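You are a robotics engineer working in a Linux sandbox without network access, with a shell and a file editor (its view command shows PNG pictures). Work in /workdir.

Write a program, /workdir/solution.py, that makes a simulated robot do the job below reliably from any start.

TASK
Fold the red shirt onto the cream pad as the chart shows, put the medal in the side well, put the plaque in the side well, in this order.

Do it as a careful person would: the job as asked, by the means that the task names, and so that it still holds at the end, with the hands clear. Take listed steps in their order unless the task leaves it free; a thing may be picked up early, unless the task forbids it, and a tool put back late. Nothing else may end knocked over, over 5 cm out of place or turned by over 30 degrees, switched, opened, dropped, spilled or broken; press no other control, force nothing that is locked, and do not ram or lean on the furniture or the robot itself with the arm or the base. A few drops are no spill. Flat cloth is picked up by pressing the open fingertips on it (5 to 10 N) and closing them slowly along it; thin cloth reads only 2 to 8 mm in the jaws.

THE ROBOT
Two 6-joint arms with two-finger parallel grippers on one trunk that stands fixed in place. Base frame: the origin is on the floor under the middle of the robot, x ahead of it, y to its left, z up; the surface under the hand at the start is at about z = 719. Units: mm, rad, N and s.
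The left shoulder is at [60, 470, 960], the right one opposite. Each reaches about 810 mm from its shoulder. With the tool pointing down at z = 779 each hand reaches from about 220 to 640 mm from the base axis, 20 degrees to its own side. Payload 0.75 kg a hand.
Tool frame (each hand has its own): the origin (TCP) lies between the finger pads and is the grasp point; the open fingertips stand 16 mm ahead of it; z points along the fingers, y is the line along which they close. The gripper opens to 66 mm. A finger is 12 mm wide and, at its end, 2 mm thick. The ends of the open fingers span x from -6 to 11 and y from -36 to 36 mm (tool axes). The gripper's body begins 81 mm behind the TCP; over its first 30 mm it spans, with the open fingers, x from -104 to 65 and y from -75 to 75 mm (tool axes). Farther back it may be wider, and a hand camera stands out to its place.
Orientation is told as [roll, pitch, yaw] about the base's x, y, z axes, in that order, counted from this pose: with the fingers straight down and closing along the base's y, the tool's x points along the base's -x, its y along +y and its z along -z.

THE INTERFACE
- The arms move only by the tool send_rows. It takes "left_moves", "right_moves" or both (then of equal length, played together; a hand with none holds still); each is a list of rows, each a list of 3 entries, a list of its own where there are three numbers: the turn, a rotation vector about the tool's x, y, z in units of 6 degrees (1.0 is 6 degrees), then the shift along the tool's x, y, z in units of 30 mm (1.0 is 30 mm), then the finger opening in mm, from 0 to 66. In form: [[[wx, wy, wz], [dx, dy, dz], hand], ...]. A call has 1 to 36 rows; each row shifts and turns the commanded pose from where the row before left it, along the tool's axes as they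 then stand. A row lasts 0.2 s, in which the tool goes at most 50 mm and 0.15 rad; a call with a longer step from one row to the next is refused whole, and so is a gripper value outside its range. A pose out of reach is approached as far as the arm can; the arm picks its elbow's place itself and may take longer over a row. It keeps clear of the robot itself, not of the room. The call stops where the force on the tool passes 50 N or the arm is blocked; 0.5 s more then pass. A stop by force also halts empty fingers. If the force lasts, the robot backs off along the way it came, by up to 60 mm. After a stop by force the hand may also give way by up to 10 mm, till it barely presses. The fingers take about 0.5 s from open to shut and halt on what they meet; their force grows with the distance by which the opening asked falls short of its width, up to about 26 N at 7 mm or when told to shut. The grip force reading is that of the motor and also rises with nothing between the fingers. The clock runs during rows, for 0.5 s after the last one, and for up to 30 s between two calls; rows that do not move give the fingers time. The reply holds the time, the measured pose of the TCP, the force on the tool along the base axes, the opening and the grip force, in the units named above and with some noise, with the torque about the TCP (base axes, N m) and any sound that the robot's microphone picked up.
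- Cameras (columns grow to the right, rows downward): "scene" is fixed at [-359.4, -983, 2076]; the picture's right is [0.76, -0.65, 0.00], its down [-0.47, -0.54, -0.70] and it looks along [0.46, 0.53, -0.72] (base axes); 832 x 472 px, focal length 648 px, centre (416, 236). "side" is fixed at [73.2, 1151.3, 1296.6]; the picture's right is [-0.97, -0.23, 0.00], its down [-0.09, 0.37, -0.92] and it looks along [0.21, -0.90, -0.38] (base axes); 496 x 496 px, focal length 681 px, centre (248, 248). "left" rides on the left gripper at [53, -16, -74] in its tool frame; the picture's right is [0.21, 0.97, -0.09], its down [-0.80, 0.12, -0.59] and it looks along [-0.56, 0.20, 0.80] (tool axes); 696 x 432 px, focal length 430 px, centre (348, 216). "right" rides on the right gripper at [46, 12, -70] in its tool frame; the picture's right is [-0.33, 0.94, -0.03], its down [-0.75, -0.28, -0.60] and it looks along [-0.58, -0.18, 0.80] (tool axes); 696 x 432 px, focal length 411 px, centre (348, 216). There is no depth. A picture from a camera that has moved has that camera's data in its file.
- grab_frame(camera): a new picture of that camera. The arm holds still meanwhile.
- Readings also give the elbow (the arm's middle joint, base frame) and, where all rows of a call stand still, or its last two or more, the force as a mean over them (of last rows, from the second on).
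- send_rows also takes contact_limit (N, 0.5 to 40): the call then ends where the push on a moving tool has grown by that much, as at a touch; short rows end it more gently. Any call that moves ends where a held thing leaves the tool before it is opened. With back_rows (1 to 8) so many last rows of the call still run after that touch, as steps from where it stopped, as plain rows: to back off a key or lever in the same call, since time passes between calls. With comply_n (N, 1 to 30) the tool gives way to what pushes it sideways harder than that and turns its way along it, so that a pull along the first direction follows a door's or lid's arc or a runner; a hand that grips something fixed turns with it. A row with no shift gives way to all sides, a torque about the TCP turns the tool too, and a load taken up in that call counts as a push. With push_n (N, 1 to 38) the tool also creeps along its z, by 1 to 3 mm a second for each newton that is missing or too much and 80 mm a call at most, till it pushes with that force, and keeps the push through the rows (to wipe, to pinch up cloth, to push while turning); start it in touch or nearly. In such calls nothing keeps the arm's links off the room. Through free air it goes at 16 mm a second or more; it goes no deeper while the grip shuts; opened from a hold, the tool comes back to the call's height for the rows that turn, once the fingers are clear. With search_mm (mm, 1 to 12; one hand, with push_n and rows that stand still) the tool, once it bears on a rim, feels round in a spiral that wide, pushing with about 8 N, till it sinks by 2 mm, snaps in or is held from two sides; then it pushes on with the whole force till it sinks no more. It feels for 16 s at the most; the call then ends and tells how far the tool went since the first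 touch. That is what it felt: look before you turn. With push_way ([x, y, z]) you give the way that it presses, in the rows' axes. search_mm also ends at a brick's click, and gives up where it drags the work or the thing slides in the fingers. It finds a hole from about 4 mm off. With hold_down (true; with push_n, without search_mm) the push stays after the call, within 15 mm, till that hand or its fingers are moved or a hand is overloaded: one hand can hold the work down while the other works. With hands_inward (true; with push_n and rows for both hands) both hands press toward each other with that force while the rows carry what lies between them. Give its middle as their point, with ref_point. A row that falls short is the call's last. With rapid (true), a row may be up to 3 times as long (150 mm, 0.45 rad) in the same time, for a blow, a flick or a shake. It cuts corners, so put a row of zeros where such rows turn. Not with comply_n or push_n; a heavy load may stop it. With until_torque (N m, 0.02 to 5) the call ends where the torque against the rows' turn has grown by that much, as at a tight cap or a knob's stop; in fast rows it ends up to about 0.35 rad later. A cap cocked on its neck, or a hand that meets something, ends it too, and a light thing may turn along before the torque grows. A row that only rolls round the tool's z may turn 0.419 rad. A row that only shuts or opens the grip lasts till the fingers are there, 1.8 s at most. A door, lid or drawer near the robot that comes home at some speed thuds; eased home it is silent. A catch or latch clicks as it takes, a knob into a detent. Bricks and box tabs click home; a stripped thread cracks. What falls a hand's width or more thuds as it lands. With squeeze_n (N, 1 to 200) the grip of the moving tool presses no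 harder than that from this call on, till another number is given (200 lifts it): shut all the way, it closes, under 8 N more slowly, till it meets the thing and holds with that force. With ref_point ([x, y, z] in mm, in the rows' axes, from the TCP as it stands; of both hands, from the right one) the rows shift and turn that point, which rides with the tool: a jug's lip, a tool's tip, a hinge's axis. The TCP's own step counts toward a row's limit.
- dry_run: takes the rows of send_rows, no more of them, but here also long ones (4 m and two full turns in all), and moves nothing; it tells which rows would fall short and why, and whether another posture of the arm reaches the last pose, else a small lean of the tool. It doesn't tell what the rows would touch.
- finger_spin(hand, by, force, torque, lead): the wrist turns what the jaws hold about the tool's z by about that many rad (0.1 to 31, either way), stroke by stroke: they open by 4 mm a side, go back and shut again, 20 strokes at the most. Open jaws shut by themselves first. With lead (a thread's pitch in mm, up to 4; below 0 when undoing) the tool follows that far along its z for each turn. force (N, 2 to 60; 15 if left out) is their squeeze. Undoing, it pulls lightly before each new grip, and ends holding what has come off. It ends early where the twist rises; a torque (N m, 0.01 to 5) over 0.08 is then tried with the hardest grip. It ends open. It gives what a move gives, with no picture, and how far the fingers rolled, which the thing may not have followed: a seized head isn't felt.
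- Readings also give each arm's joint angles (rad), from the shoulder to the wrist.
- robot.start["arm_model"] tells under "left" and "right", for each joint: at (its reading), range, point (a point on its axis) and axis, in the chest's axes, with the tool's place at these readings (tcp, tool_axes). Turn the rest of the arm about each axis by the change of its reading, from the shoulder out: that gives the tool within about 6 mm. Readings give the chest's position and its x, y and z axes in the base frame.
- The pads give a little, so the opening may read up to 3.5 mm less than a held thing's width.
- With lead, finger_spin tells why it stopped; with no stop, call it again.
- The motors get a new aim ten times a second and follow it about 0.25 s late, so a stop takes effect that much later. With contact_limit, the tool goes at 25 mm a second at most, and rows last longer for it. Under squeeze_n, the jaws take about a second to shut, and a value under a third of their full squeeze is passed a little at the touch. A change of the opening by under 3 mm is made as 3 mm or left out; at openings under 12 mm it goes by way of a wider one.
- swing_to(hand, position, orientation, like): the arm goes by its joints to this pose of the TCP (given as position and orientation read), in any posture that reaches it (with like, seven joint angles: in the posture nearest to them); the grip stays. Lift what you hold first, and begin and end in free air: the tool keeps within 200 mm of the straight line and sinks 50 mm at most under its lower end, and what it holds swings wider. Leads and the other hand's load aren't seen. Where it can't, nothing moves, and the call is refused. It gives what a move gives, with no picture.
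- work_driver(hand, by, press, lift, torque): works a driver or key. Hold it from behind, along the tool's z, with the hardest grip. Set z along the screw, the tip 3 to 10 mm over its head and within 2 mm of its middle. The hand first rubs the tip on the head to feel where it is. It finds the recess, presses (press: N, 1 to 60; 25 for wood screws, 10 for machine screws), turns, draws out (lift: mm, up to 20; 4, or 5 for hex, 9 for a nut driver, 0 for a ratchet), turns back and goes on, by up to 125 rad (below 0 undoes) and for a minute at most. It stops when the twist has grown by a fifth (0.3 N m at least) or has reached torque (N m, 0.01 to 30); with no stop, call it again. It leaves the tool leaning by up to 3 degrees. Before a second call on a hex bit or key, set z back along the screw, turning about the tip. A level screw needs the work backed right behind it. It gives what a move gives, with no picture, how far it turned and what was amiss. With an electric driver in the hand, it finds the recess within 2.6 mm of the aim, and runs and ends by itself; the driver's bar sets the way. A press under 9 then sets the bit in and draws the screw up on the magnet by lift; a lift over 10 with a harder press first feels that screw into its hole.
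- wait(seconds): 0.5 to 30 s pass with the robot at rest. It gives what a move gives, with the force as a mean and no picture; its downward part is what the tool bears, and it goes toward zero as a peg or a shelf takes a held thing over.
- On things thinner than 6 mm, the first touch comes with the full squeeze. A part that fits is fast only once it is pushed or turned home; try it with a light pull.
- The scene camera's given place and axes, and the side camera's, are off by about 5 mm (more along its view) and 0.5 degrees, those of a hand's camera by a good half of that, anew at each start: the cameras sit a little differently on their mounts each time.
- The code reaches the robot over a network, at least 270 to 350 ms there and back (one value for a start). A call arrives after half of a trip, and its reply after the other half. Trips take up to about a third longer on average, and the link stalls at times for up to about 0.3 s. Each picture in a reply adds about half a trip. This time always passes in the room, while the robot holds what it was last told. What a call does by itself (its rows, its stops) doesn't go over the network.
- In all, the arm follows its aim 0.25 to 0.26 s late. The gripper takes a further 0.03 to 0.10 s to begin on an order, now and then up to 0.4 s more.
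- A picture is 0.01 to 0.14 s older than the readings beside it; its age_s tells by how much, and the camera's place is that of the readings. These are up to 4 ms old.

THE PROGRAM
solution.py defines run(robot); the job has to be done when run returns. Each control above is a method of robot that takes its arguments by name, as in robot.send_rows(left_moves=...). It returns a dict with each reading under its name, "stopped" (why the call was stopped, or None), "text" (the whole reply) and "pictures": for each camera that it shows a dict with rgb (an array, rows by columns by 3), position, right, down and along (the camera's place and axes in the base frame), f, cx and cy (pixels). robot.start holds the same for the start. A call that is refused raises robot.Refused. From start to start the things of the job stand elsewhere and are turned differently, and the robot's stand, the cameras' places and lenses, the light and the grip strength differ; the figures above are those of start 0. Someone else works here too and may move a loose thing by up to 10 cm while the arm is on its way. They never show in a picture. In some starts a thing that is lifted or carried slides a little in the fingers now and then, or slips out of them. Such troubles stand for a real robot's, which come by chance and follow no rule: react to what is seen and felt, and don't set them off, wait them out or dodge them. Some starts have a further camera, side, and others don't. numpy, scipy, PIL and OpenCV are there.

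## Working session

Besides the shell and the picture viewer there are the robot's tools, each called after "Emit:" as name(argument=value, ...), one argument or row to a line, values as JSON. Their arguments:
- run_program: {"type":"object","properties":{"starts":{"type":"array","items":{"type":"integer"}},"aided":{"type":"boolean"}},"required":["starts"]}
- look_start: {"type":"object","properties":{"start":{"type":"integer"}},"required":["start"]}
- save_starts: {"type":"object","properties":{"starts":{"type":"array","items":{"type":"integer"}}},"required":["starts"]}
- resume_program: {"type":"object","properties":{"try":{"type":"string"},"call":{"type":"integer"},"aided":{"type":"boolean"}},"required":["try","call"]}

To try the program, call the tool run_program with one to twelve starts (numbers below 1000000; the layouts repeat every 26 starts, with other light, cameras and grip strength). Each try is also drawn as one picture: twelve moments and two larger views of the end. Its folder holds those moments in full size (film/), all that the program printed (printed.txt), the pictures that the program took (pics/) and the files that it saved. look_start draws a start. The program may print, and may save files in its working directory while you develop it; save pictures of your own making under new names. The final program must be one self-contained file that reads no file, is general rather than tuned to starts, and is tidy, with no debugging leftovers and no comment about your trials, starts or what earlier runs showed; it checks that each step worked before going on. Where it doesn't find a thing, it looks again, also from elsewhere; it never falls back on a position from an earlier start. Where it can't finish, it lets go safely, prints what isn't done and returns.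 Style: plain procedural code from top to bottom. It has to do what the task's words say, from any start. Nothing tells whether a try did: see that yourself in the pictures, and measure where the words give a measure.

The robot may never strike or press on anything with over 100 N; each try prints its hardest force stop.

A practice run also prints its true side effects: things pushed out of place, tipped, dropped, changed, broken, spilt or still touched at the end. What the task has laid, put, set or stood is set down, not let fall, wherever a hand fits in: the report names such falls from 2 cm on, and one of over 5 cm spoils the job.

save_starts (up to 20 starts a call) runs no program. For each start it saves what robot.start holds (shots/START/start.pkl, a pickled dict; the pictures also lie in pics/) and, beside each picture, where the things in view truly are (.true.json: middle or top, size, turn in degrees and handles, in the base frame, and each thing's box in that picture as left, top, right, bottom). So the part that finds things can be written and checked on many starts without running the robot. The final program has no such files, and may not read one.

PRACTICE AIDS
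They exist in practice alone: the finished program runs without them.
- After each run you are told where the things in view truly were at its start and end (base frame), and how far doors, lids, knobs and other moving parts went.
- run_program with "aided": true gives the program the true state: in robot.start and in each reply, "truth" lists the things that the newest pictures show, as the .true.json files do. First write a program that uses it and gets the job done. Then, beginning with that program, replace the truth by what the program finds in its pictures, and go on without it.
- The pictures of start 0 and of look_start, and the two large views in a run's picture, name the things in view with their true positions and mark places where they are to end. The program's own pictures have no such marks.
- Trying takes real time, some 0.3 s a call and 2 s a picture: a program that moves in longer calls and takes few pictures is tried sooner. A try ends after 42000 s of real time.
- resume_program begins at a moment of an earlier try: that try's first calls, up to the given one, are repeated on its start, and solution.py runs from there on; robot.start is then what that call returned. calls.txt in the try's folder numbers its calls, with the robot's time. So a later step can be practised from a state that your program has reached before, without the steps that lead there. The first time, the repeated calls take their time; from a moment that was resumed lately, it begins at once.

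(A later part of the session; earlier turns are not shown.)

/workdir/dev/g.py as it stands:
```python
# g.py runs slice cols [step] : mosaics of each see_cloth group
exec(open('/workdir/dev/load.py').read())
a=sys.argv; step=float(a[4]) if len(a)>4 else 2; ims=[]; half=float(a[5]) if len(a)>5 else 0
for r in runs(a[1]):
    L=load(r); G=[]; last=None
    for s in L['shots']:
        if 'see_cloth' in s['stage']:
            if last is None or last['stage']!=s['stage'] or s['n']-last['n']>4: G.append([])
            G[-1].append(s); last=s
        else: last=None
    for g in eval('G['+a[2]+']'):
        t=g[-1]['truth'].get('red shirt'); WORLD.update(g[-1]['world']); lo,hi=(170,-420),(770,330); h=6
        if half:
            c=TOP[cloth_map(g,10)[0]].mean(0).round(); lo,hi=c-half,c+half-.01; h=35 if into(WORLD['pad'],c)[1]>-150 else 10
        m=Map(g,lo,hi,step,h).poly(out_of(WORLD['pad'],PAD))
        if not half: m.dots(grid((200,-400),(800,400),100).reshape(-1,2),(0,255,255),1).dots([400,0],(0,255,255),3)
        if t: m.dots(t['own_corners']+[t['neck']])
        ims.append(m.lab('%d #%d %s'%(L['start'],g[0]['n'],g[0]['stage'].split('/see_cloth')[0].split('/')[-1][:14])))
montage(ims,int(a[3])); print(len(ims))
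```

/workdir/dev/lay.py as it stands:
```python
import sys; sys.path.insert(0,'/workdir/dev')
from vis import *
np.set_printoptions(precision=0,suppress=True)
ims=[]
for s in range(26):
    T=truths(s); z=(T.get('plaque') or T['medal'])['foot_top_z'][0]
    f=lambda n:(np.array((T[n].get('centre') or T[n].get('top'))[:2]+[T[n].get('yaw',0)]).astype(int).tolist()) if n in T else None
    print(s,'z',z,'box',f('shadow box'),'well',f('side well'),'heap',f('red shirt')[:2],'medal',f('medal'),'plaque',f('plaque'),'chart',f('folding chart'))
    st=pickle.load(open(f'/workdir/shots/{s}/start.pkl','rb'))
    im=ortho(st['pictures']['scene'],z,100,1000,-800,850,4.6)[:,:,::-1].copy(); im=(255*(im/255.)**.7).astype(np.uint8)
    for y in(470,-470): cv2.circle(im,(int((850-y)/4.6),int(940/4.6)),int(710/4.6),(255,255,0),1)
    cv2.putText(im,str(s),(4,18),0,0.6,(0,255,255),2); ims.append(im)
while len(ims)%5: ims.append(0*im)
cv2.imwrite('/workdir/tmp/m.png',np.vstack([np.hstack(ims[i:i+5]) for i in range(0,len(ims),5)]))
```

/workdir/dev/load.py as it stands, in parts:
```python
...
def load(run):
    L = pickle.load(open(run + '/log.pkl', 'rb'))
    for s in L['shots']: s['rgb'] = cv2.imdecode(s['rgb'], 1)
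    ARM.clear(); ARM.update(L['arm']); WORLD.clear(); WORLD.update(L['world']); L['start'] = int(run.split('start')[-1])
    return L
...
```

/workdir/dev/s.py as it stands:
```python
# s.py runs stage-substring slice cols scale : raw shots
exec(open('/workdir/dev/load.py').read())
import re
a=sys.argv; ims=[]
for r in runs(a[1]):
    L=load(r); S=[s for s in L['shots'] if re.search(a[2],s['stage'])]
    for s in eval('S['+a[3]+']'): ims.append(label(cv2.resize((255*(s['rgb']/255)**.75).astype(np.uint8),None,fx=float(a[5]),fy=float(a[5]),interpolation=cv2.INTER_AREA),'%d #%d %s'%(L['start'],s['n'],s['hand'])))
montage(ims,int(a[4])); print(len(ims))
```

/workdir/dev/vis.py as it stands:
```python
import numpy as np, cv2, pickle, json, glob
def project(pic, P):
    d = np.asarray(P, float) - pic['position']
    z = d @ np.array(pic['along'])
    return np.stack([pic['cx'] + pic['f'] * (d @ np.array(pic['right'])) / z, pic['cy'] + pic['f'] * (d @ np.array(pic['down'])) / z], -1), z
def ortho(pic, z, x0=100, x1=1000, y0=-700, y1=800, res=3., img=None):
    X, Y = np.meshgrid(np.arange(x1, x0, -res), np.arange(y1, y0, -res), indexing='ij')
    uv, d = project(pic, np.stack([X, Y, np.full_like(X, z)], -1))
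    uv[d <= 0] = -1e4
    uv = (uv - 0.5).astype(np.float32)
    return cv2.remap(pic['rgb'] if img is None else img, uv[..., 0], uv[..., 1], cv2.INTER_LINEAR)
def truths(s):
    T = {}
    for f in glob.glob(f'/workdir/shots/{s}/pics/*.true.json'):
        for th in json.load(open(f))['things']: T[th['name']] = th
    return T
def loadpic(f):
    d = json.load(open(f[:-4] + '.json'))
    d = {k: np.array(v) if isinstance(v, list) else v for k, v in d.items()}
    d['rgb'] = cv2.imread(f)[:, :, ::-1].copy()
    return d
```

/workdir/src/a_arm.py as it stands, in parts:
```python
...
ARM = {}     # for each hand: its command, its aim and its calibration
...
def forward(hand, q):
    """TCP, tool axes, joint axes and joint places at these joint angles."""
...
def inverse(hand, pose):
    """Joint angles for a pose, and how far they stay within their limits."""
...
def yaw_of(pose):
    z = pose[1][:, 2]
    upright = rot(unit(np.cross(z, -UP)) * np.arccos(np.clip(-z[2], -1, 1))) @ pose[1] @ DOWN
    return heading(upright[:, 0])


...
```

View /workdir/tmp/m.png

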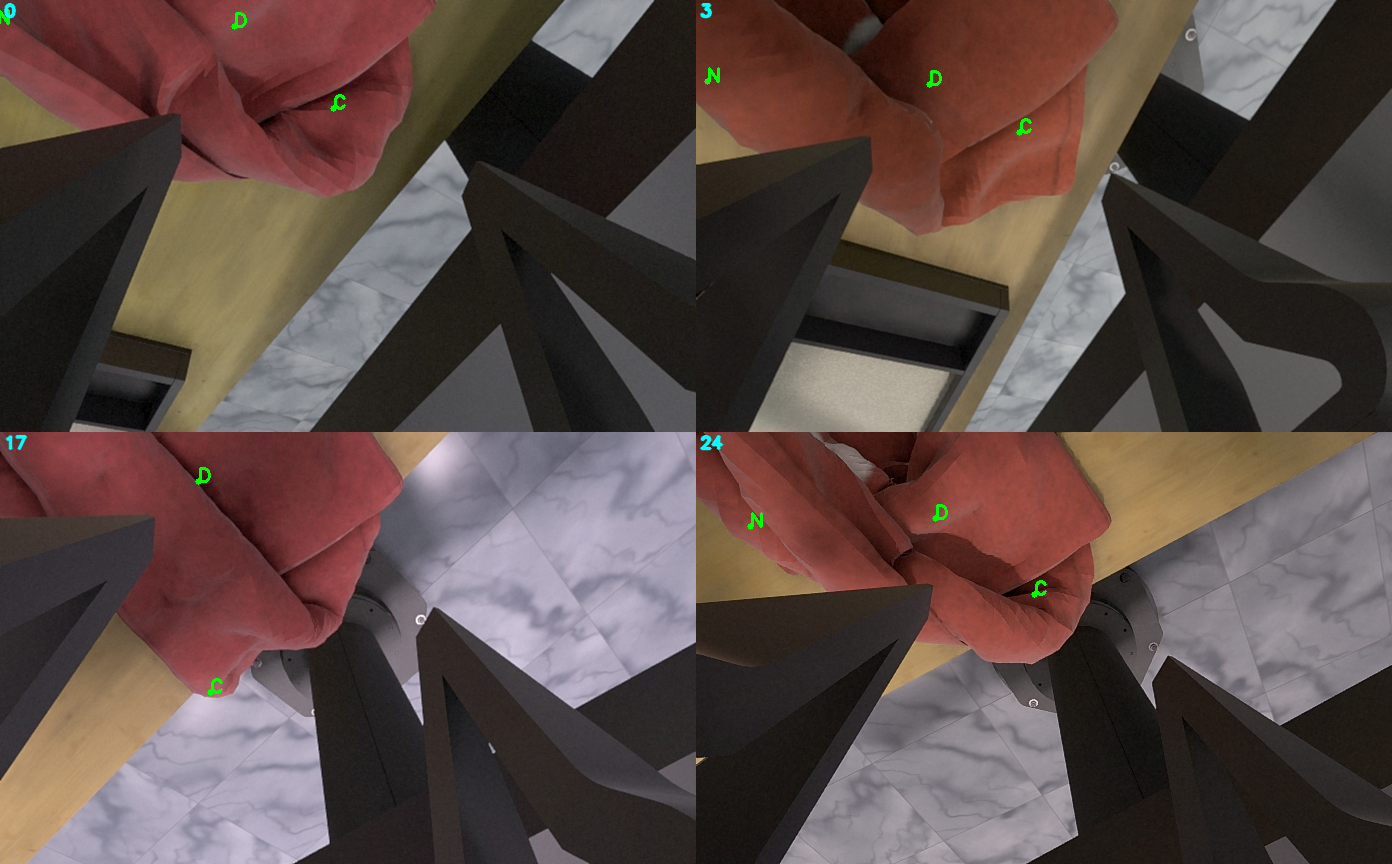

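```bash
cd /workdir; cat dev/pre.py; echo ======; cat dev/f14.py
```

```text
def run_(robot):
    init(robot); mount('left'); mount('right'); V=variant()
    z=truth(robot.start,'medal')['foot_top_z'][0]; edge=240
    for name,to in (('medal',[290,-385]),('plaque',[375,-395])):
        t=truth(robot.start,name); y=(np.radians(t['yaw'])+(np.pi/2 if t['size'][0]<t['size'][1] else 0)+np.pi/2)%np.pi-np.pi/2
        g=(np.r_[t['centre'][:2],z+5],ori(y),66); e=(np.r_[to,z+5],ori(y),0)
        swing({'right':above(g,80)}); move({'right':g}); still('right',[0],squeeze_n=15)
        move({'right':above(g,35,0)},{'right':above(e,35)},{'right':e}); let_go(['right'],66); still('right',[66],squeeze_n=200)
    sh=truth(robot.start,'red shirt'); c=np.array(sh['centre']); c[2]=z
    d=np.array(sh['own_corners'][3])-c; psi=np.arctan2(d[1],d[0])-np.pi/2; H=rot([0,0,psi])
    yaw=psi-np.pi/2
    take({'left':flat('left',c+H@[-6,114,0],yaw,50)})
    carry(*[{'left':c+H@[0,dy,dz]} for dy,dz in((150,170),(220,260),(260,290))])
    B=corners(z)[2]
    take({'right':flat('right',B+H@[-20,15,0],psi+np.pi/2,40)})
    a=0.45; F=rot([0,0,a]); o=np.array([385,-90,z]); th=np.pi/2+a; K=rot([0,0,th])
    def both(x,dz,w): return {'left':at('left',o+F@[x,w/2,dz],-np.pi/2+a,0,.3),'right':at('right',o+F@[x,-w/2,dz],np.pi/2+a,0,.3)}
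    move({'left':at('left',[400,220,z+330],-np.pi/2+a/2,0,.3),'right':at('right',[450,-110,z+280],np.pi/2+a/2,0,.3)},both(150,400,445),both(300,370,445),both(270,290,445),both(50,40,445),both(0,15,445)); show(HANDS)
    let_go(HANDS)
    C,D,B,A,N=corners(z)
    take({'left':flat('left',N+K@[100,46,0],a-np.pi/2,30,least=.45),'right':flat('right',N+K@[-100,36,0],a+np.pi/2,30,least=.45)})
    move(*[{h:at(h,N+K@[s*98,108-66*np.cos(t),14+50*np.sin(t)],yaw_of(h),0,.45) for h,s in(('left',1),('right',-1))} for t in np.radians([35,70,110,145,180])])
    let_go(HANDS,slide=K@[0,20,0]); peek([430,70,z],[480,-160,z],520,560)
    C,D,B,A,N=corners(z)
    o,K,th=rigid([[150,0],[245,330],[0,415],[-150,0],[-245,330]],[C,A,N,D,B]); o[2]=z; say('frame',o,th,[(K.T@(p-o))[:2] for p in (C,D,B,A,N)])
    take({'right':flat('right',A+K@[-18,-5,0],th-np.pi/2-.45,36),'left':flat('left',C+K@[-10,16,0],th-np.pi/2,36)})
    yl,yr=yaw_of('left'),yaw_of('right'); turn=np.pi-th
    xf=290; yh=140; ft=137; fh=50; sep=305
    def side(xl,zl,xr,zr): return {'left':at('left',[xf+xl,yh-16,z+zl],yl+turn,0,.3),'right':at('right',[xf+xr,yh-16-sep,z+zr],yr+turn,0,.3)}
    m={'left':at('left',[560,160,z+270],yl+turn*.5,0,.3),'right':at('right',[560-sep*.53,160-sep*.85,z+350],yr+turn*.5,0,.3)}
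    move({'left':at('left',ARM['left']['aim'][0]+K@[-30,0,70],yl,0,.3),'right':at('right',ARM['right']['aim'][0]+K@[-70,0,140],yr,0,.3)},m,side(260,fh+370,260,ft+370)); show(HANDS); shirt(); grab('side')
    move(side(390,fh+360,390,ft+360),side(345,fh+320,345,ft+320),side(40,fh+45,40,ft+45),side(-30,fh+5,-62,ft+5)); shirt()
    carry(*[{h:np.array([xf-k-(f-k)*np.cos(t),yh-v,z+14+.7*(f-k)*np.sin(t)]) for h,f,v,k in(('right',ft-8,16+sep+5,12),('left',fh-8,16,5))} for t in np.radians([68,95,125,155,180])]); show(HANDS); shirt()
    let_go(HANDS,slide=np.array([5,0,0])); peek([420,60,z],[430,-150,z])
    C,D,B,A,N=corners(z)
    o,K,th=rigid([[-150,0],[-245,330],[0,415]],[D,B,N]); o[2]=z; say('frame',o,th,[(K.T@(p-o))[:2] for p in (C,D,B,A,N)])
    take({'right':flat('right',B+K@[18,-5,0],th%(2*np.pi)-np.pi+.45,36),'left':flat('left',D+K@[10,16,0],-np.pi/2,36)})
    carry(*[{h:o+K@[-(90+k+(f-k)*np.cos(t)),v,14+.62*(f-k)*np.sin(t)] for h,f,v,k in(('right',ft-8,16+sep+5,12),('left',fh-8,16,5))} for t in np.radians([35,70,100,130,155,180])]); show(HANDS); shirt()
    let_go(HANDS,slide=np.array([-5,0,0])); peek([390,60,z],[390,-150,z],420,440)
    C,D,B,A,N=corners(z); say('frame',[(K.T@(p-o))[:2] for p in (C,D,B,A,N)])
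======
def frame(z):
    C,D,B,A,N=corners(z); d=N-(C+D)/2; th=np.arctan2(d[1],d[0])%(2*np.pi)-np.pi/2; K=rot([0,0,th]); return N-K@[0,415,0],K,th
def run_(robot):
    init(robot); mount('left'); mount('right'); z=724; th=2.007; K=rot([0,0,th])
    yl,yr=yaw_of('left'),yaw_of('right'); turn=np.pi-th
    xf=290; yh=140; ft=137; fh=50; sep=305
    def side(xl,zl,xr,zr,tw=0,g=0): return {'left':at('left',[xf+xl,yh-16,z+zl],yl+turn,g,.3),'right':at('right',[xf+xr,yh-16-sep,z+zr],yr+turn-tw,g,.3)}
    def tilt(c,ang,el,k,tw=0):
        d=320*np.array([np.cos(ang)*np.cos(el),np.sin(ang)*np.cos(el),-np.sin(el)])
        return {'left':at('left',c,yl+turn*k,0,.3),'right':at('right',np.array(c)+d,yr+turn*k-tw,0,.3)}
    move({'left':at('left',ARM['left']['aim'][0]+K@[-30,30,140],yl,0,.3),'right':at('right',ARM['right']['aim'][0]+K@[-70,0,70],yr,0,.3)},tilt([500,150,z+400],-2.2,.4,.5,.9),tilt([420,130,z+540],-1.6,.6,1,2),side(260,fh+410,260,ft+360,3)); show(HANDS); shirt(); grab('scene')
    trim('left'); trim('right')
    move(side(340,fh+400,390,ft+360,3),side(320,fh+350,345,ft+320,3),side(100,fh+105,100,ft+100,3),side(40,fh+45,40,ft+45,2.6),side(-30,fh-5,-75,ft-25,.8)); shirt(); grab('side','scene')
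    move(side(-15,32,-40,72,.2),side(10,32,20,64),side(30,25,80,50),side(44,16,125,25),side(46,11,135,13)); show(HANDS); shirt()
    move(side(46,11,135,13,0,20),side(48,18,150,13,0,20),side(50,35,175,16,0,20),side(50,90,175,90,0,20))
    swing({'left':REST['left'],'right':view('right',[430,-80,z],540,np.array([1,0,0]))}); grab('right')
    C,D,B,A,N=corners(z)
    o,K,th=rigid([[-150,0],[-245,330],[0,415]],[D,B,N]); o[2]=z; say('frame',o,th,[(K.T@(p-o))[:2] for p in (C,D,B,A,N)])
    take({'right':flat('right',B+K@[18,-5,0],th%(2*np.pi)-np.pi+.9,36),'left':flat('left',D+K@[10,16,0],-np.pi/2,36)})
    yl,yr=yaw_of('left'),yaw_of('right'); say(yl,yr)
    def side(xl,zl,xr,zr,g=0): return {'left':at('left',o+K@[-90+xl,16,zl],yl,g,.3),'right':at('right',o+K@[-90+xr,325,zr],yr,g,.3)}
    move(side(-35,25,-100,55),side(-15,34,-40,72),side(10,32,20,68),side(30,25,75,55),side(44,16,115,30),side(46,11,122,18)); show(HANDS); shirt()
    move(side(46,11,122,18,20),side(48,18,135,18,20),side(50,35,160,21,20),side(50,90,160,90,20))
    swing({'left':REST['left'],'right':view('right',[400,-80,z],500,np.array([1,0,0]))}); grab('right','side'); shirt(); say('call',len(LOG))
    o,K,th=frame(z); V={'left':130,'right':345}
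    def pose(t,dz):
        a=th+(np.pi/2+.3-th)*t; c=(o+K@[0,210,0])*(1-t)+t*np.array([470,10,z]); k=rot([0,0,a])
        return {h:at(h,c+k@[0,V[h]-210,dz[h]],a-2.4+.7*SIDE[h],0,.2) for h in HANDS}
    swing(pose(0,dict(left=100,right=100))); move(*[pose(0,dict(left=d,right=d+4)) for d in(30,8,-1)]); show(HANDS,'press')
    dz={h:tip(h)[2]-z-3 for h in HANDS}
    move(*[pose(t,dz) for t in np.linspace(0,1,6)[1:]]); show(HANDS,'turned'); move({h:rel(h,90*UP) for h in HANDS})
    swing({'right':view('right',[450,0,z],480),'left':REST['left']}); grab('right')
    o,K,th=frame(z); say('call',len(LOG))
    def both(v,h,g,w=72):
        return {k:at(k,o+K@[-SIDE[k]*w,v,h],th-np.pi/2-SIDE[k]*np.pi/2,g,.35) for k in HANDS}
    g={k:flat(k,o+K@[-SIDE[k]*72,396,0],th-np.pi/2-SIDE[k]*np.pi/2,46,.3,.35) for k in HANDS}
    say('gap',gap(*[joints(h,g[h]) for h in HANDS]))
    take(g)
    move(both(385,80,0),both(350,150,0),both(290,185,0),both(200,185,0,75)); shirt(); grab('side','left','right')
    C,D,B,A,N=corners(z); hem=(K.T@((C+D)/2-o))[1]; say('slide',hem,'call',len(LOG))
    move(both(hem+110,165,0,76),both(hem+65,125,0,77),both(hem+35,75,0,78),both(hem+18,45,0,78),both(hem,22,0,78)); show(HANDS); shirt(); grab('side')
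    move(both(hem,22,22,78),both(hem-10,22,22,78),both(hem-35,24,22,78),both(hem-35,100,22,85))
    swing({'right':view('right',o+K@[0,hem+100,0],420),'left':REST['left']}); grab('right','side'); shirt()
    dump()
```

```bash
cd /workdir; cat dev/f6.py; echo ======; cat dev/f7.py; echo =====; python3 dev/lay.py
```

```text
def run_(robot):
    init(robot); mount('left'); z=724
    T=[[342,-166],[443,-172],[389,-238]]
    C,D,B,A,N=corners(z); o,K,th=rigid(T,[C,D,N]); c=o+K@[388,-115,z]
    shove('left',c,c+[0,25,0],.4,.85)
    C,D,B,A,N=corners(z); o,K,th=rigid(T,[C,D,N]); say(th)
    p=o+K@[455,-72,z]
    take({'left':at('left',p,th-.3,66)}); grab('left','side')
    def L_(p,t): return {'left':at('left',p,th-.3+t*(np.pi/2-th),0)}
    a=ARM['left']['aim'][0].copy(); f=np.array([311,567,z+0.]); a[2]=z
    move(L_(a+50*UP,0),L_(a+(f-a)*.4+55*UP,.2),step=20); grab('side','scene'); shirt()
    move(L_(a+(f-a)*.7+48*UP,.6),step=20); grab('side'); shirt()
    move(L_(f+30*UP,1),step=20); grab('side'); shirt()
    let_go(['left'],30)
    swing({'left':view('left',[391,480,z],420)}); grab('left','side'); shirt()
    dump()
======
def frame(z):
    C,D,B,A,N=corners(z); d=N-(C+D)/2; th=np.arctan2(d[1],d[0])%(2*np.pi)-np.pi/2; K=rot([0,0,th]); return N-K@[0,415,0],K,th
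def run_(robot):
    init(robot); mount('left'); mount('right'); z=724
    o,K,th=frame(z); V={'left':105,'right':345}
    def pose(t,dz):
        a=th+(np.pi/2-th)*t; c=(o+K@[0,210,0])*(1-t)+t*np.array([480,10,z]); k=rot([0,0,a])
        return {h:at(h,c+k@[0,V[h]-210,dz[h]],a-2.4+.7*SIDE[h],0,.2) for h in HANDS}
    swing(pose(0,dict(left=100,right=100))); move(*[pose(0,dict(left=d,right=d+4)) for d in(30,8,-1)]); show(HANDS,'press')
    dz={h:tip(h)[2]-z-3 for h in HANDS}
    move(*[pose(t,dz) for t in np.linspace(0,1,6)[1:]]); show(HANDS,'turned'); move({h:rel(h,90*UP) for h in HANDS})
    swing({'right':view('right',[450,0,z],480),'left':REST['left']}); grab('right')
    o,K,th=frame(z); say('call',len(LOG))
    def both(v,h,g,pitch=0,w=72):
        return {k:(o+K@[-SIDE[k]*w,v,h],rot([0,0,th-np.pi/2])@rot([0,-pitch,0])@ori(-SIDE[k]*np.pi/2,.35,SIDE[k]*np.pi/2),g) for k in HANDS}
    say('gap',gap(*[joints(h,both(396,0,46)[h]) for h in HANDS]))
    take(both(396,0,46)); grab('side','left')
    move(both(400,80,0,.2),both(390,160,0,.1)); shirt(); grab('side','scene')
    move(both(290,175,0,0),both(210,120,0,-.1)); shirt(); grab('side','scene')
    C,D,B,A,N=corners(z); hem=(K.T@((C+D)/2-o))[1]; say('slide',hem)
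    move(both(hem+50,55,0,-.1),both(hem+25,22,0,-.1)); show(HANDS); shirt(); grab('side','scene')
    let_go(HANDS,30,K@[0,-20,0])
    swing({'right':view('right',[450,0,z],420),'left':REST['left']}); grab('right','side'); shirt()
    dump()
=====
0 z 719.0 box [434, 399, -94] well [426, 289, -94] heap [338, -97] medal [260, -348, -116] plaque [420, -305, 114] chart [847, -248, -98]
1 z 720.0 box None well [427, 333, -92] heap [354, -26] medal [426, -229, -90] plaque [267, -283, 63] chart None
2 z 726.0 box [506, 402, -101] well [485, 293, -101] heap [407, -23] medal [433, -235, -121] plaque [283, -255, 167] chart None
3 z 727.0 box [389, 278, -92] well [385, 168, -92] heap [361, -196] medal [348, -421, -106] plaque [464, -389, -51] chart None
4 z 721.0 box None well [343, 331, -86] heap [380, 11] medal [336, -367, -87] plaque [427, -358, -157] chart None
5 z 713.0 box None well [491, 334, -103] heap [400, 58] medal [268, -232, -74] plaque [396, -284, -86] chart None
6 z 726.0 box [339, 520, -85] well [348, 410, -85] heap [445, 117] medal [609, -136, -73] plaque [501, -168, 25] chart None
7 z 716.0 box [411, 568, -99] well [393, 459, -99] heap [350, 160] medal [244, -200, -119] plaque [400, -154, 161] chart None
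8 z 725.0 box [392, 461, -89] well [395, 351, -89] heap [399, -20] medal [324, -254, -107] plaque [437, -257, -157] chart None
9 z 711.0 box [443, 366, -86] well [452, 256, -86] heap [448, 23] medal [394, -269, -99] plaque [561, -321, 158] chart None
10 z 712.0 box [374, 514, -70] well [412, 411, -70] heap [467, 54] medal [409, -233, -64] plaque [588, -181, 99] chart None
11 z 721.0 box None well [435, 284, -97] heap [326, -104] medal [304, -270, -99] plaque [424, -330, 145] chart None
12 z 728.0 box [495, 450, -100] well [476, 341, -100] heap [414, 35] medal [425, -251, -93] plaque [254, -218, -84] chart None
13 z 722.0 box None well [365, 305, -81] heap [410, -79] medal [380, -294, -61] plaque [498, -309, 19] chart None
14 z 720.0 box [337, 382, -87] well [342, 272, -87] heap [363, -75] medal [281, -328, -106] plaque [407, -362, -106] chart None
15 z 710.0 box [384, 377, -99] well [366, 268, -99] heap [347, -97] medal [306, -320, -64] plaque [422, -371, 28] chart None
16 z 727.0 box None well [475, 309, -95] heap [462, 2] medal [363, -279, -119] plaque [519, -271, -77] chart None
17 z 725.0 box None well [402, 383, -73] heap [491, 34] medal [444, -271, -47] plaque [649, -212, 84] chart None
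18 z 720.0 box [422, 410, -82] well [437, 300, -82] heap [459, 51] medal [453, -220, -133] plaque [556, -277, 9] chart None
19 z 722.0 box [353, 363, -79] well [375, 255, -79] heap [385, -39] medal [324, -362, -65] plaque [514, -314, 79] chart None
20 z 713.0 box None well [519, 235, -101] heap [392, -164] medal [351, -366, -94] plaque [482, -394, 78] chart None
21 z 724.0 box None well [423, 246, -100] heap [364, -192] medal [275, -448, -125] plaque [399, -482, -171] chart None
22 z 725.0 box [442, 284, -95] well [433, 174, -95] heap [394, -115] medal [222, -353, -83] plaque [333, -424, 118] chart None
23 z 719.0 box [370, 356, -77] well [394, 248, -77] heap [425, -92] medal [405, -309, -74] plaque [514, -296, -66] chart None
24 z 713.0 box None well [562, 307, -93] heap [517, 45] medal [389, -242, -114] plaque [538, -277, -96] chart None
25 z 720.0 box None well [437, 274, -108] heap [360, -56] medal [331, -306, -104] plaque [408, -311, 161] chart None
```

```bash
cd /workdir; python3 dev/g.py 040_start0,040_start3 1: 3 1.5; cp tmp/m.png tmp/m1.png; for s in 0 3 7 17 20 24; do for r in 040 041; do [ -f runs/${r}_start$s/out.txt ] && (echo == $r $s; grep -A4 -E "^(B )" runs/${r}_start$s/out.txt | tr -d '\n'; echo); done; done; python3 dev/s.py 040,041 '^take_sleeves$' : 4 0.55
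```

```text
6
== 040 0
B [[ -53.14   -0.07] [  17.07  -14.62] [  53.42 -156.19] [  -1.99  136.69] [  64.88   86.16]]
== 041 0

== 040 3
B [[ -46.57    6.66] [  21.98   14.21] [  65.02 -131.17] [   3.65  144.79] [  72.05  102.51]]
== 041 3

== 040 7
B [[-71.06  77.04] [-11.39 117.59] [102.08  -2.2 ] [ -3.05 148.63] [-11.34 129.75]]
== 041 7

== 040 17
B [[ -50.78    7.95] [  18.22   -9.69] [  66.15 -149.37] [  -0.38  136.12] [  72.73   90.11]]
== 041 17

== 040 20
B [[-69.26 111.13] [ 11.55 132.34] [ 58.19 -48.04] [  4.05 139.88] [ 28.81 144.47]]
== 041 20

== 040 24
B [[ -39.02   -0.91] [  16.31   -7.01] [  60.59 -150.57] [   0.47  141.36] [  68.8    93.3 ]]
== 041 24

9
```

View /workdir/tmp/m1.png

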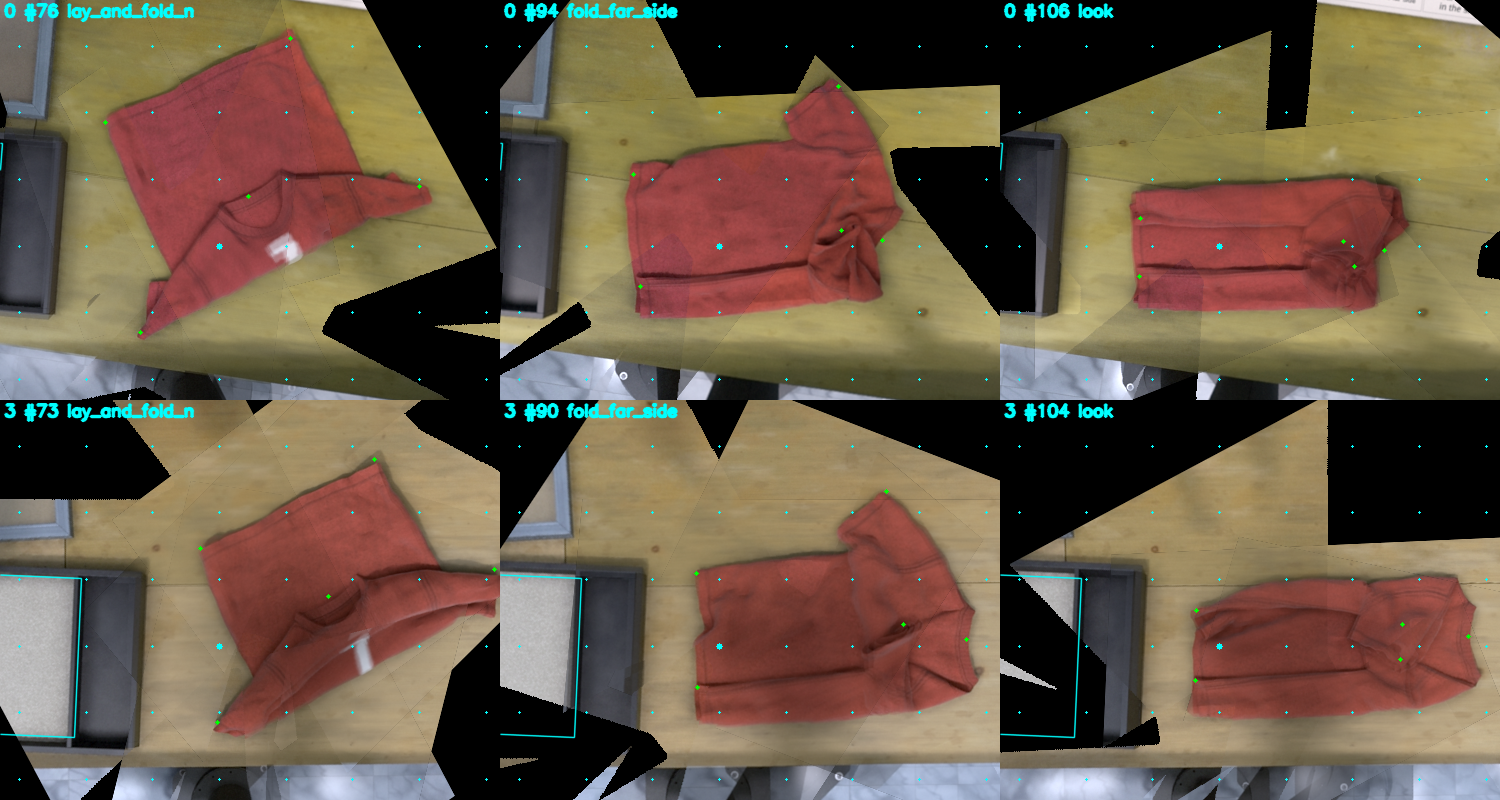

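View /workdir/tmp/m.png

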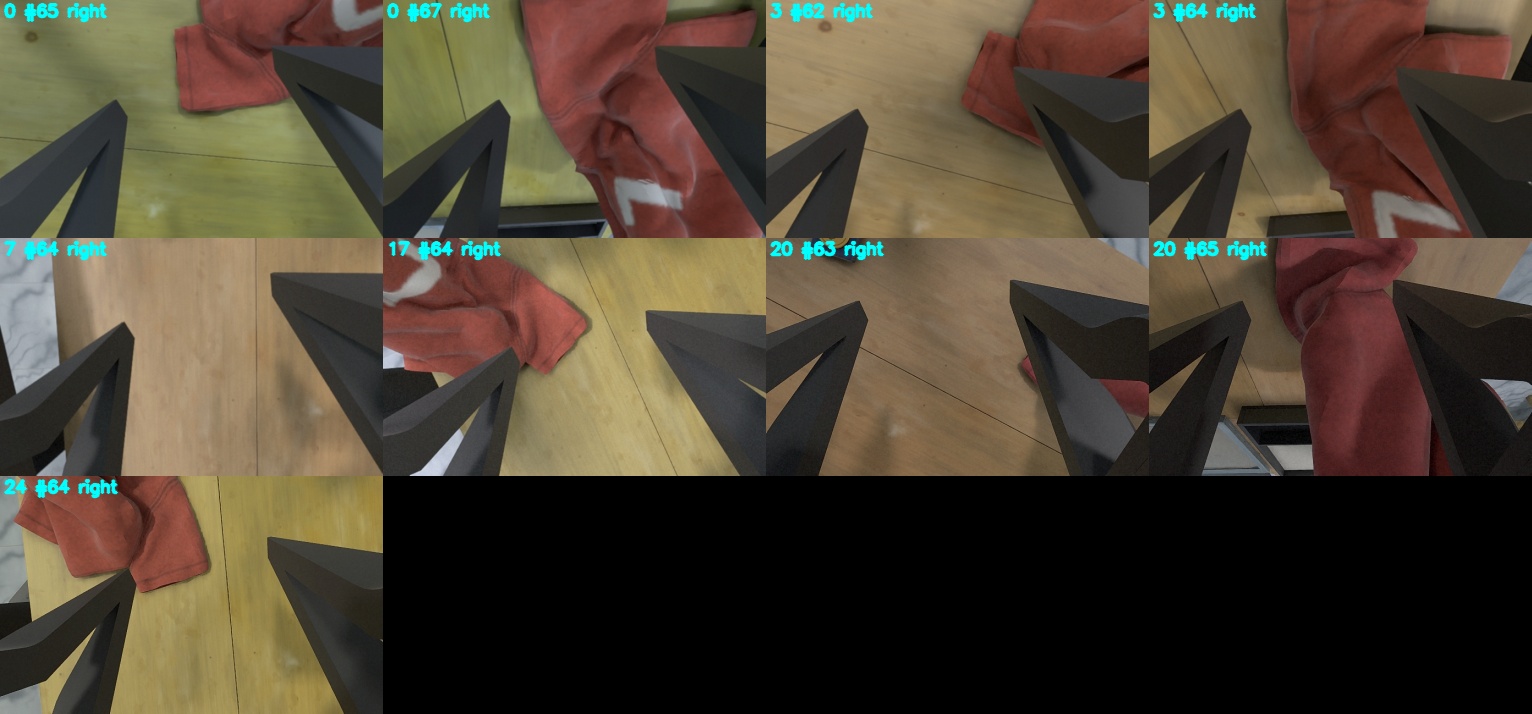

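```bash
cd /workdir; ls runs/042_start7 runs/042_start7/film; sed -n '28,48p' runs/042_start7/out.txt | cut -c1-150; grep -l "robot's body" runs/*/out.txt runs/*/printed.txt runs/*/calls.txt 2>/dev/null; python3 - <<'E'
exec(open('/workdir/dev/load.py').read())
L=load('runs/042_start7')
print(ARM['right']['aim'], np.degrees(yaw_of(ARM['right']['aim'])), inverse('right',ARM['right']['aim']))
print(forward('right',inverse('right',ARM['right']['aim'])[0])[3])
import glob
fs=sorted(glob.glob('runs/042_start7/film/*'))
ims=[cv2.imread(f) for f in fs[-3:]]; print([i.shape for i in ims], fs[-3:])
cv2.imwrite('tmp/m.png',ims[-1])
E
```

```text
runs/042_start7:
calls.txt
film
film.png
log.pkl
out.txt
pics
printed.txt
solution.py

runs/042_start7/film:
00_0s.png
01_9s.png
02_14s.png
03_19s.png
04_25s.png
05_41s.png
06_47s.png
07_53s.png
08_59s.png
09_66s.png
10_73s.png
11_77s.png
#28 t50 r63 park_blocks/carry_block/move | r [ 243 -203   27] e[0 0 0] F[-4 -8 17] w34.2 {'right hand out of reach, approached as far as the arm can':
#29 t51 r64 park_blocks/carry_block/move | r [ 243 -203   27] e[0 0 0] F[-4 -8 18] w65.9 
#30 t53 r65 park_blocks/carry_block/move | r [ 245 -201  121] e[ 2  2 -6] F[-1  1 -2] w65.9 
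#31 t55 r66 park_blocks/seek_block/look/swing | r [ 238 -209  320] e[ 1 -1 -9] F[-2 -3 -2] w65.9 
#32 shot 16 right park_blocks/seek_block/look S [[295,149,719],[355,165,717],[367,92,717],[334,282,717],[403,183,718]] top 781
#33 t59 r71 park_blocks/carry_block/swing | r [ 241 -239  113] e[ 1 -1 -4] F[ 1  3 -1] w65.9 | l [330 419 283] e[ 0 -1  0] F[ 3 -1  0] w65.9 
#34 shot 17 right park_blocks/carry_block S [[295,149,719],[355,165,717],[367,92,717],[334,282,717],[403,183,718]] top 781
#35 t61 r73 park_blocks/carry_block/move | r [ 244 -203   35] e[-1 -2 -7] F[-1 -1  1] w65.9 
#36 t62 r74 park_blocks/carry_block/move | r [ 243 -203   27] e[0 0 0] F[-2 -5 12] w65.9 {'right hand out of reach, approached as far as the arm can':
#37 t64 r75 park_blocks/carry_block/move | r [ 244 -202   27] e[0 0 0] F[-2 -7 15] w30.1 {'right hand out of reach, approached as far as the arm can':
#38 t66 r76 park_blocks/carry_block/move | r [ 244 -202   27] e[0 0 0] F[-2 -7 14] w65.6 
#39 t67 r77 park_blocks/carry_block/move | r [ 244 -199  122] e[ 0  3 -5] F[ 1  0 -1] w65.6 
#40 t69 r78 park_blocks/seek_block/look/swing | r [ 235 -204  322] e[-2  3 -7] F[-2 -3 -2] w65.6 
#41 shot 18 right park_blocks/seek_block/look S [[295,149,719],[355,165,717],[367,92,717],[334,282,717],[403,183,718]] top 781
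#42 t73 r83 park_blocks/carry_block/swing | r [ 239 -236  115] e[-1  1 -2] F[ 2  1 -1] w65.6 | l [330 419 283] e[ 0 -1  0] F[2 0 0] w65.9 
#43 shot 19 right park_blocks/carry_block S [[295,149,719],[355,165,717],[367,92,717],[334,282,717],[403,183,718]] top 781
#44 t75 r85 park_blocks/carry_block/move | r [ 240 -204   35] e[-4 -3 -7] F[ 0 -2  1] w65.6 
#45 t77 r86 park_blocks/carry_block/move | r [ 241 -200   27] e[0 0 0] F[2 0 6] w65.6 {'stops so far': '1, the hardest at 55 N', 'stopped in row 2 (ri
Traceback (most recent call last):
  File "solution.py", line 1071, in run
    try: run0(Spy(robot))
runs/017_start60/out.txt
runs/019_start34/out.txt
runs/019_start8/out.txt
runs/023_start8/out.txt
runs/041_start7/out.txt
runs/042_start7/out.txt
(array([ 241.4, -200.2,  743.6]), array([[-0.5, -0.9, -0. ],
       [-0.9,  0.5, -0. ],
       [ 0. ,  0. , -1. ]]), 65.6) 61.5996008972635 (array([ 1. ,  0.4,  2.2,  0. ,  0.6, -0.1]), np.float64(0.8256021614630773))
[[  60.  -470.   960. ]
 [  60.  -470.   960. ]
 [ 155.8 -328.2 1213.6]
 [ 245.1 -196.   959.6]
 [ 245.1 -196.   959.6]
 [ 245.1 -196.   959.6]]
[(400, 640, 3), (400, 640, 3), (400, 640, 3)] ['runs/042_start7/film/09_66s.png', 'runs/042_start7/film/10_73s.png', 'runs/042_start7/film/11_77s.png']
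```

View /workdir/tmp/m.png

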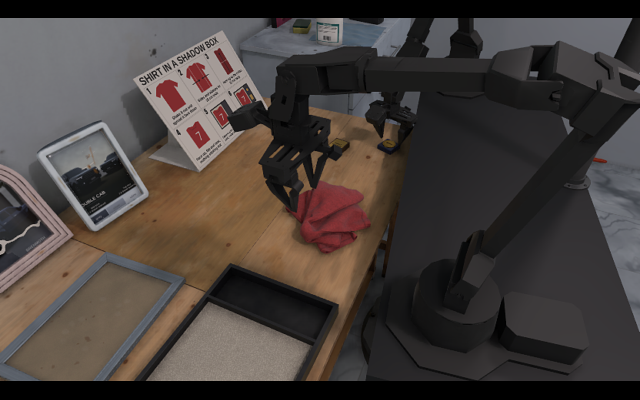

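```bash
cd /workdir; python3 - <<'E'
exec(open('/workdir/dev/load.py').read())
ims=[]
for cam in ('scene','side'):
    J=json.load(open(f'start0/pics/000_{cam}.json')); im=cv2.imread(f'start0/pics/000_{cam}.png')
    print({k:J[k] for k in J if k!='things'})
    A=np.array([J['right'],J['down'],J['along']]).T
    im=(255*(im/255.)**.6).astype(np.uint8); im=cv2.resize(im,None,fx=2,fy=2,interpolation=cv2.INTER_CUBIC)
    for x,c in ((140,(0,0,255)),(160,(0,255,0)),(180,(255,0,0)),(200,(0,255,255))):
        for y in range(-600,601,100):
            s=(np.array([x,y,833.])-J['position'])@A; p=s[:2]/s[2]*J['f']+[J['cx'],J['cy']]
            cv2.circle(im,(int(2*p[0]),int(2*p[1])),2,c,-1)
    ims.append(im[150:900,450:1200] if cam=='scene' else im[200:950,242:992])
cv2.imwrite('tmp/m.png',np.hstack(ims))
E
grep -h "robot's body" runs/017_start60/out.txt runs/019_start34/out.txt runs/019_start8/out.txt runs/023_start8/out.txt | cut -c1-300
```

```text
{'position': [-359.4, -983.0, 2076.0], 'right': [0.7559, -0.6547, 0.0], 'down': [-0.4698, -0.5424, -0.6964], 'along': [0.456, 0.5264, -0.7176], 'f': 648.4, 'cx': 416.0, 'cy': 236.0, 'age_s': 0.101}
{'position': [73.2, 1151.3, 1296.6], 'right': [-0.9731, -0.2305, 0.0], 'down': [-0.0887, 0.3743, -0.923], 'along': [0.2127, -0.8982, -0.3847], 'f': 681.4, 'cx': 248.0, 'cy': 248.0, 'age_s': 0.049}
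 #40 t 117.7 real 550 l [245.9 155.1 750.4] err [-15.   -9.2  -2.6] [-1.5  3.4 -1.3] F [0.3, -1.0, 0.7] w 0.0 19.2 {'left hand out of reach, approached as far as the arm can': "row 14 (row 14: the arm would meet the robot's body; short by 10.0 mm and 0.0 rad)"}
 #40 t 117.7 real 550 r [415.4 166.7 757.7] err [-5.5 -1.   4.7] [ 0.9  1.4 -0. ] F [-2.3, -5.0, 2.3] w 2.4 25.5 {'left hand out of reach, approached as far as the arm can': "row 14 (row 14: the arm would meet the robot's body; short by 10.0 mm and 0.0 rad)"}
pinch #48 t 128.1 real 577 l [281.4  48.2 797.5] err [-51.7  58.2   3. ] [-3.8 -0.3 -8.8] F [-0.7, 2.5, -0.5] w 35.9 0.1 {'left hand out of reach, approached as far as the arm can': "row 1 (row 1: the arm would meet the robot's body; short by 0.0 mm and 0.0 rad)", 'stops
 #39 t 101.5 real 388 l [252.  116.2 757.5] err [-65.   -7.8  18.5] [-1.6  0.6 -0.1] F [-2.0, -2.4, 1.6] w 2.2 23.3 {'right hand out of reach, approached as far as the arm can': "row 3 (row 3: the arm would meet the robot's body; short by 16.0 mm and 0.035 rad)"}
 #39 t 101.5 real 388 r [ 197.6 -181.2  811.7] err [-192.4    4.8   72.7] [4.2 1.7 0.2] F [1.3, 5.1, -0.6] w 1.9 23.4 {'right hand out of reach, approached as far as the arm can': "row 3 (row 3: the arm would meet the robot's body; short by 16.0 mm and 0.035 rad)"}
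 #48 t 120.2 real 420 l [277.7 111.2 753.9] err [-68.1  -0.3  14.9] [-0.1  1.1  0.7] F [-0.1, -1.0, 0.8] w 0.0 18.1 {'right hand out of reach, approached as far as the arm can': "row 12 (row 12: the arm would meet the robot's body; short by 38.0 mm and 0.017 rad)"}
 #48 t 120.2 real 420 r [ 166.6 -207.3  837.9] err [-186.2   -0.4   98.9] [ 3.1  1.9 -0.6] F [0.7, -0.1, 1.9] w 0.0 17.4 {'right hand out of reach, approached as far as the arm can': "row 12 (row 12: the arm would meet the robot's body; short by 38.0 mm and 0.017 rad)"}
pinch #56 t 135.9 real 430 l [145.2 124.7 835. ] err [-66.   15.4   3.3] [1.3 4.8 1.1] F [-16.5, 24.5, 28.0] w 40.6 0.0 {'left hand out of reach, approached as far as the arm can': "row 1 (row 1: the arm would meet the robot's body; short by 44.0 mm and 0.0 rad)", 'stop
pinch #56 t 135.9 real 430 r [366.6 133.5 959.8] err [  0.5 -15.8  -1.2] [ 5.6 -0.2 -5.2] F [-3.0, -5.0, -0.5] w 44.6 0.1 {'left hand out of reach, approached as far as the arm can': "row 1 (row 1: the arm would meet the robot's body; short by 44.0 mm and 0.0 rad)", 'stop
 #38 t 97.5 real 394 l [254.2 124.  755.5] err [-62.8   0.   16.5] [-0.4  1.3  0.6] F [-0.3, 2.0, 0.8] w 2.1 28.7 {'right hand out of reach, approached as far as the arm can': "row 3 (row 3: the arm would meet the robot's body; short by 19.0 mm and 0.035 rad)"}
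 #38 t 97.5 real 394 r [ 196.7 -188.4  811. ] err [-193.3   -2.4   72. ] [3.2 2.2 0.3] F [0.4, 0.7, 0.9] w 2.9 3.3 {'right hand out of reach, approached as far as the arm can': "row 3 (row 3: the arm would meet the robot's body; short by 19.0 mm and 0.035 rad)"}
 #46 t 113.8 real 424 l [421.9 173.5 751.5] err [-66.9  -0.   12.5] [-0.1  1.2  0.7] F [0.8, -0.6, 0.5] w 0.0 22.5 {'right hand out of reach, approached as far as the arm can': "row 11 (row 11: the arm would meet the robot's body; short by 27.0 mm and 0.017 rad)"}
 #46 t 113.8 real 424 r [ 180.4 -127.2  836.6] err [-191.2   -4.6   97.6] [3.5 2.3 0. ] F [0.8, -0.4, 0.7] w 0.0 22.2 {'right hand out of reach, approached as far as the arm can': "row 11 (row 11: the arm would meet the robot's body; short by 27.0 mm and 0.017 rad)"}
ABORT #17 t 179.9 real 181 l [294.3 305.6 771.3] err [ 2.3 -0.4  7.3] [ 0.  -0.2 -0.5] F [0.7, -7.6, 1.5] w 1.9 29.0 {'left hand out of reach, approached as far as the arm can': "row 12 (row 12: the arm would meet the robot's body; short by 8.0 mm and 0.0 rad)"}
ABORT #17 t 179.9 real 181 r [291.2 162.8 770.2] err [-0.8  6.8  6.2] [ 1.2 -0.4  0.7] F [2.3, 6.1, 3.4] w 4.2 18.0 {'left hand out of reach, approached as far as the arm can': "row 12 (row 12: the arm would meet the robot's body; short by 8.0 mm and 0.0 rad)"}
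{'left hand out of reach, approached as far as the arm can': "row 12 (row 12: the arm would meet the robot's body; short by 8.0 mm and 0.0 rad)"}
```

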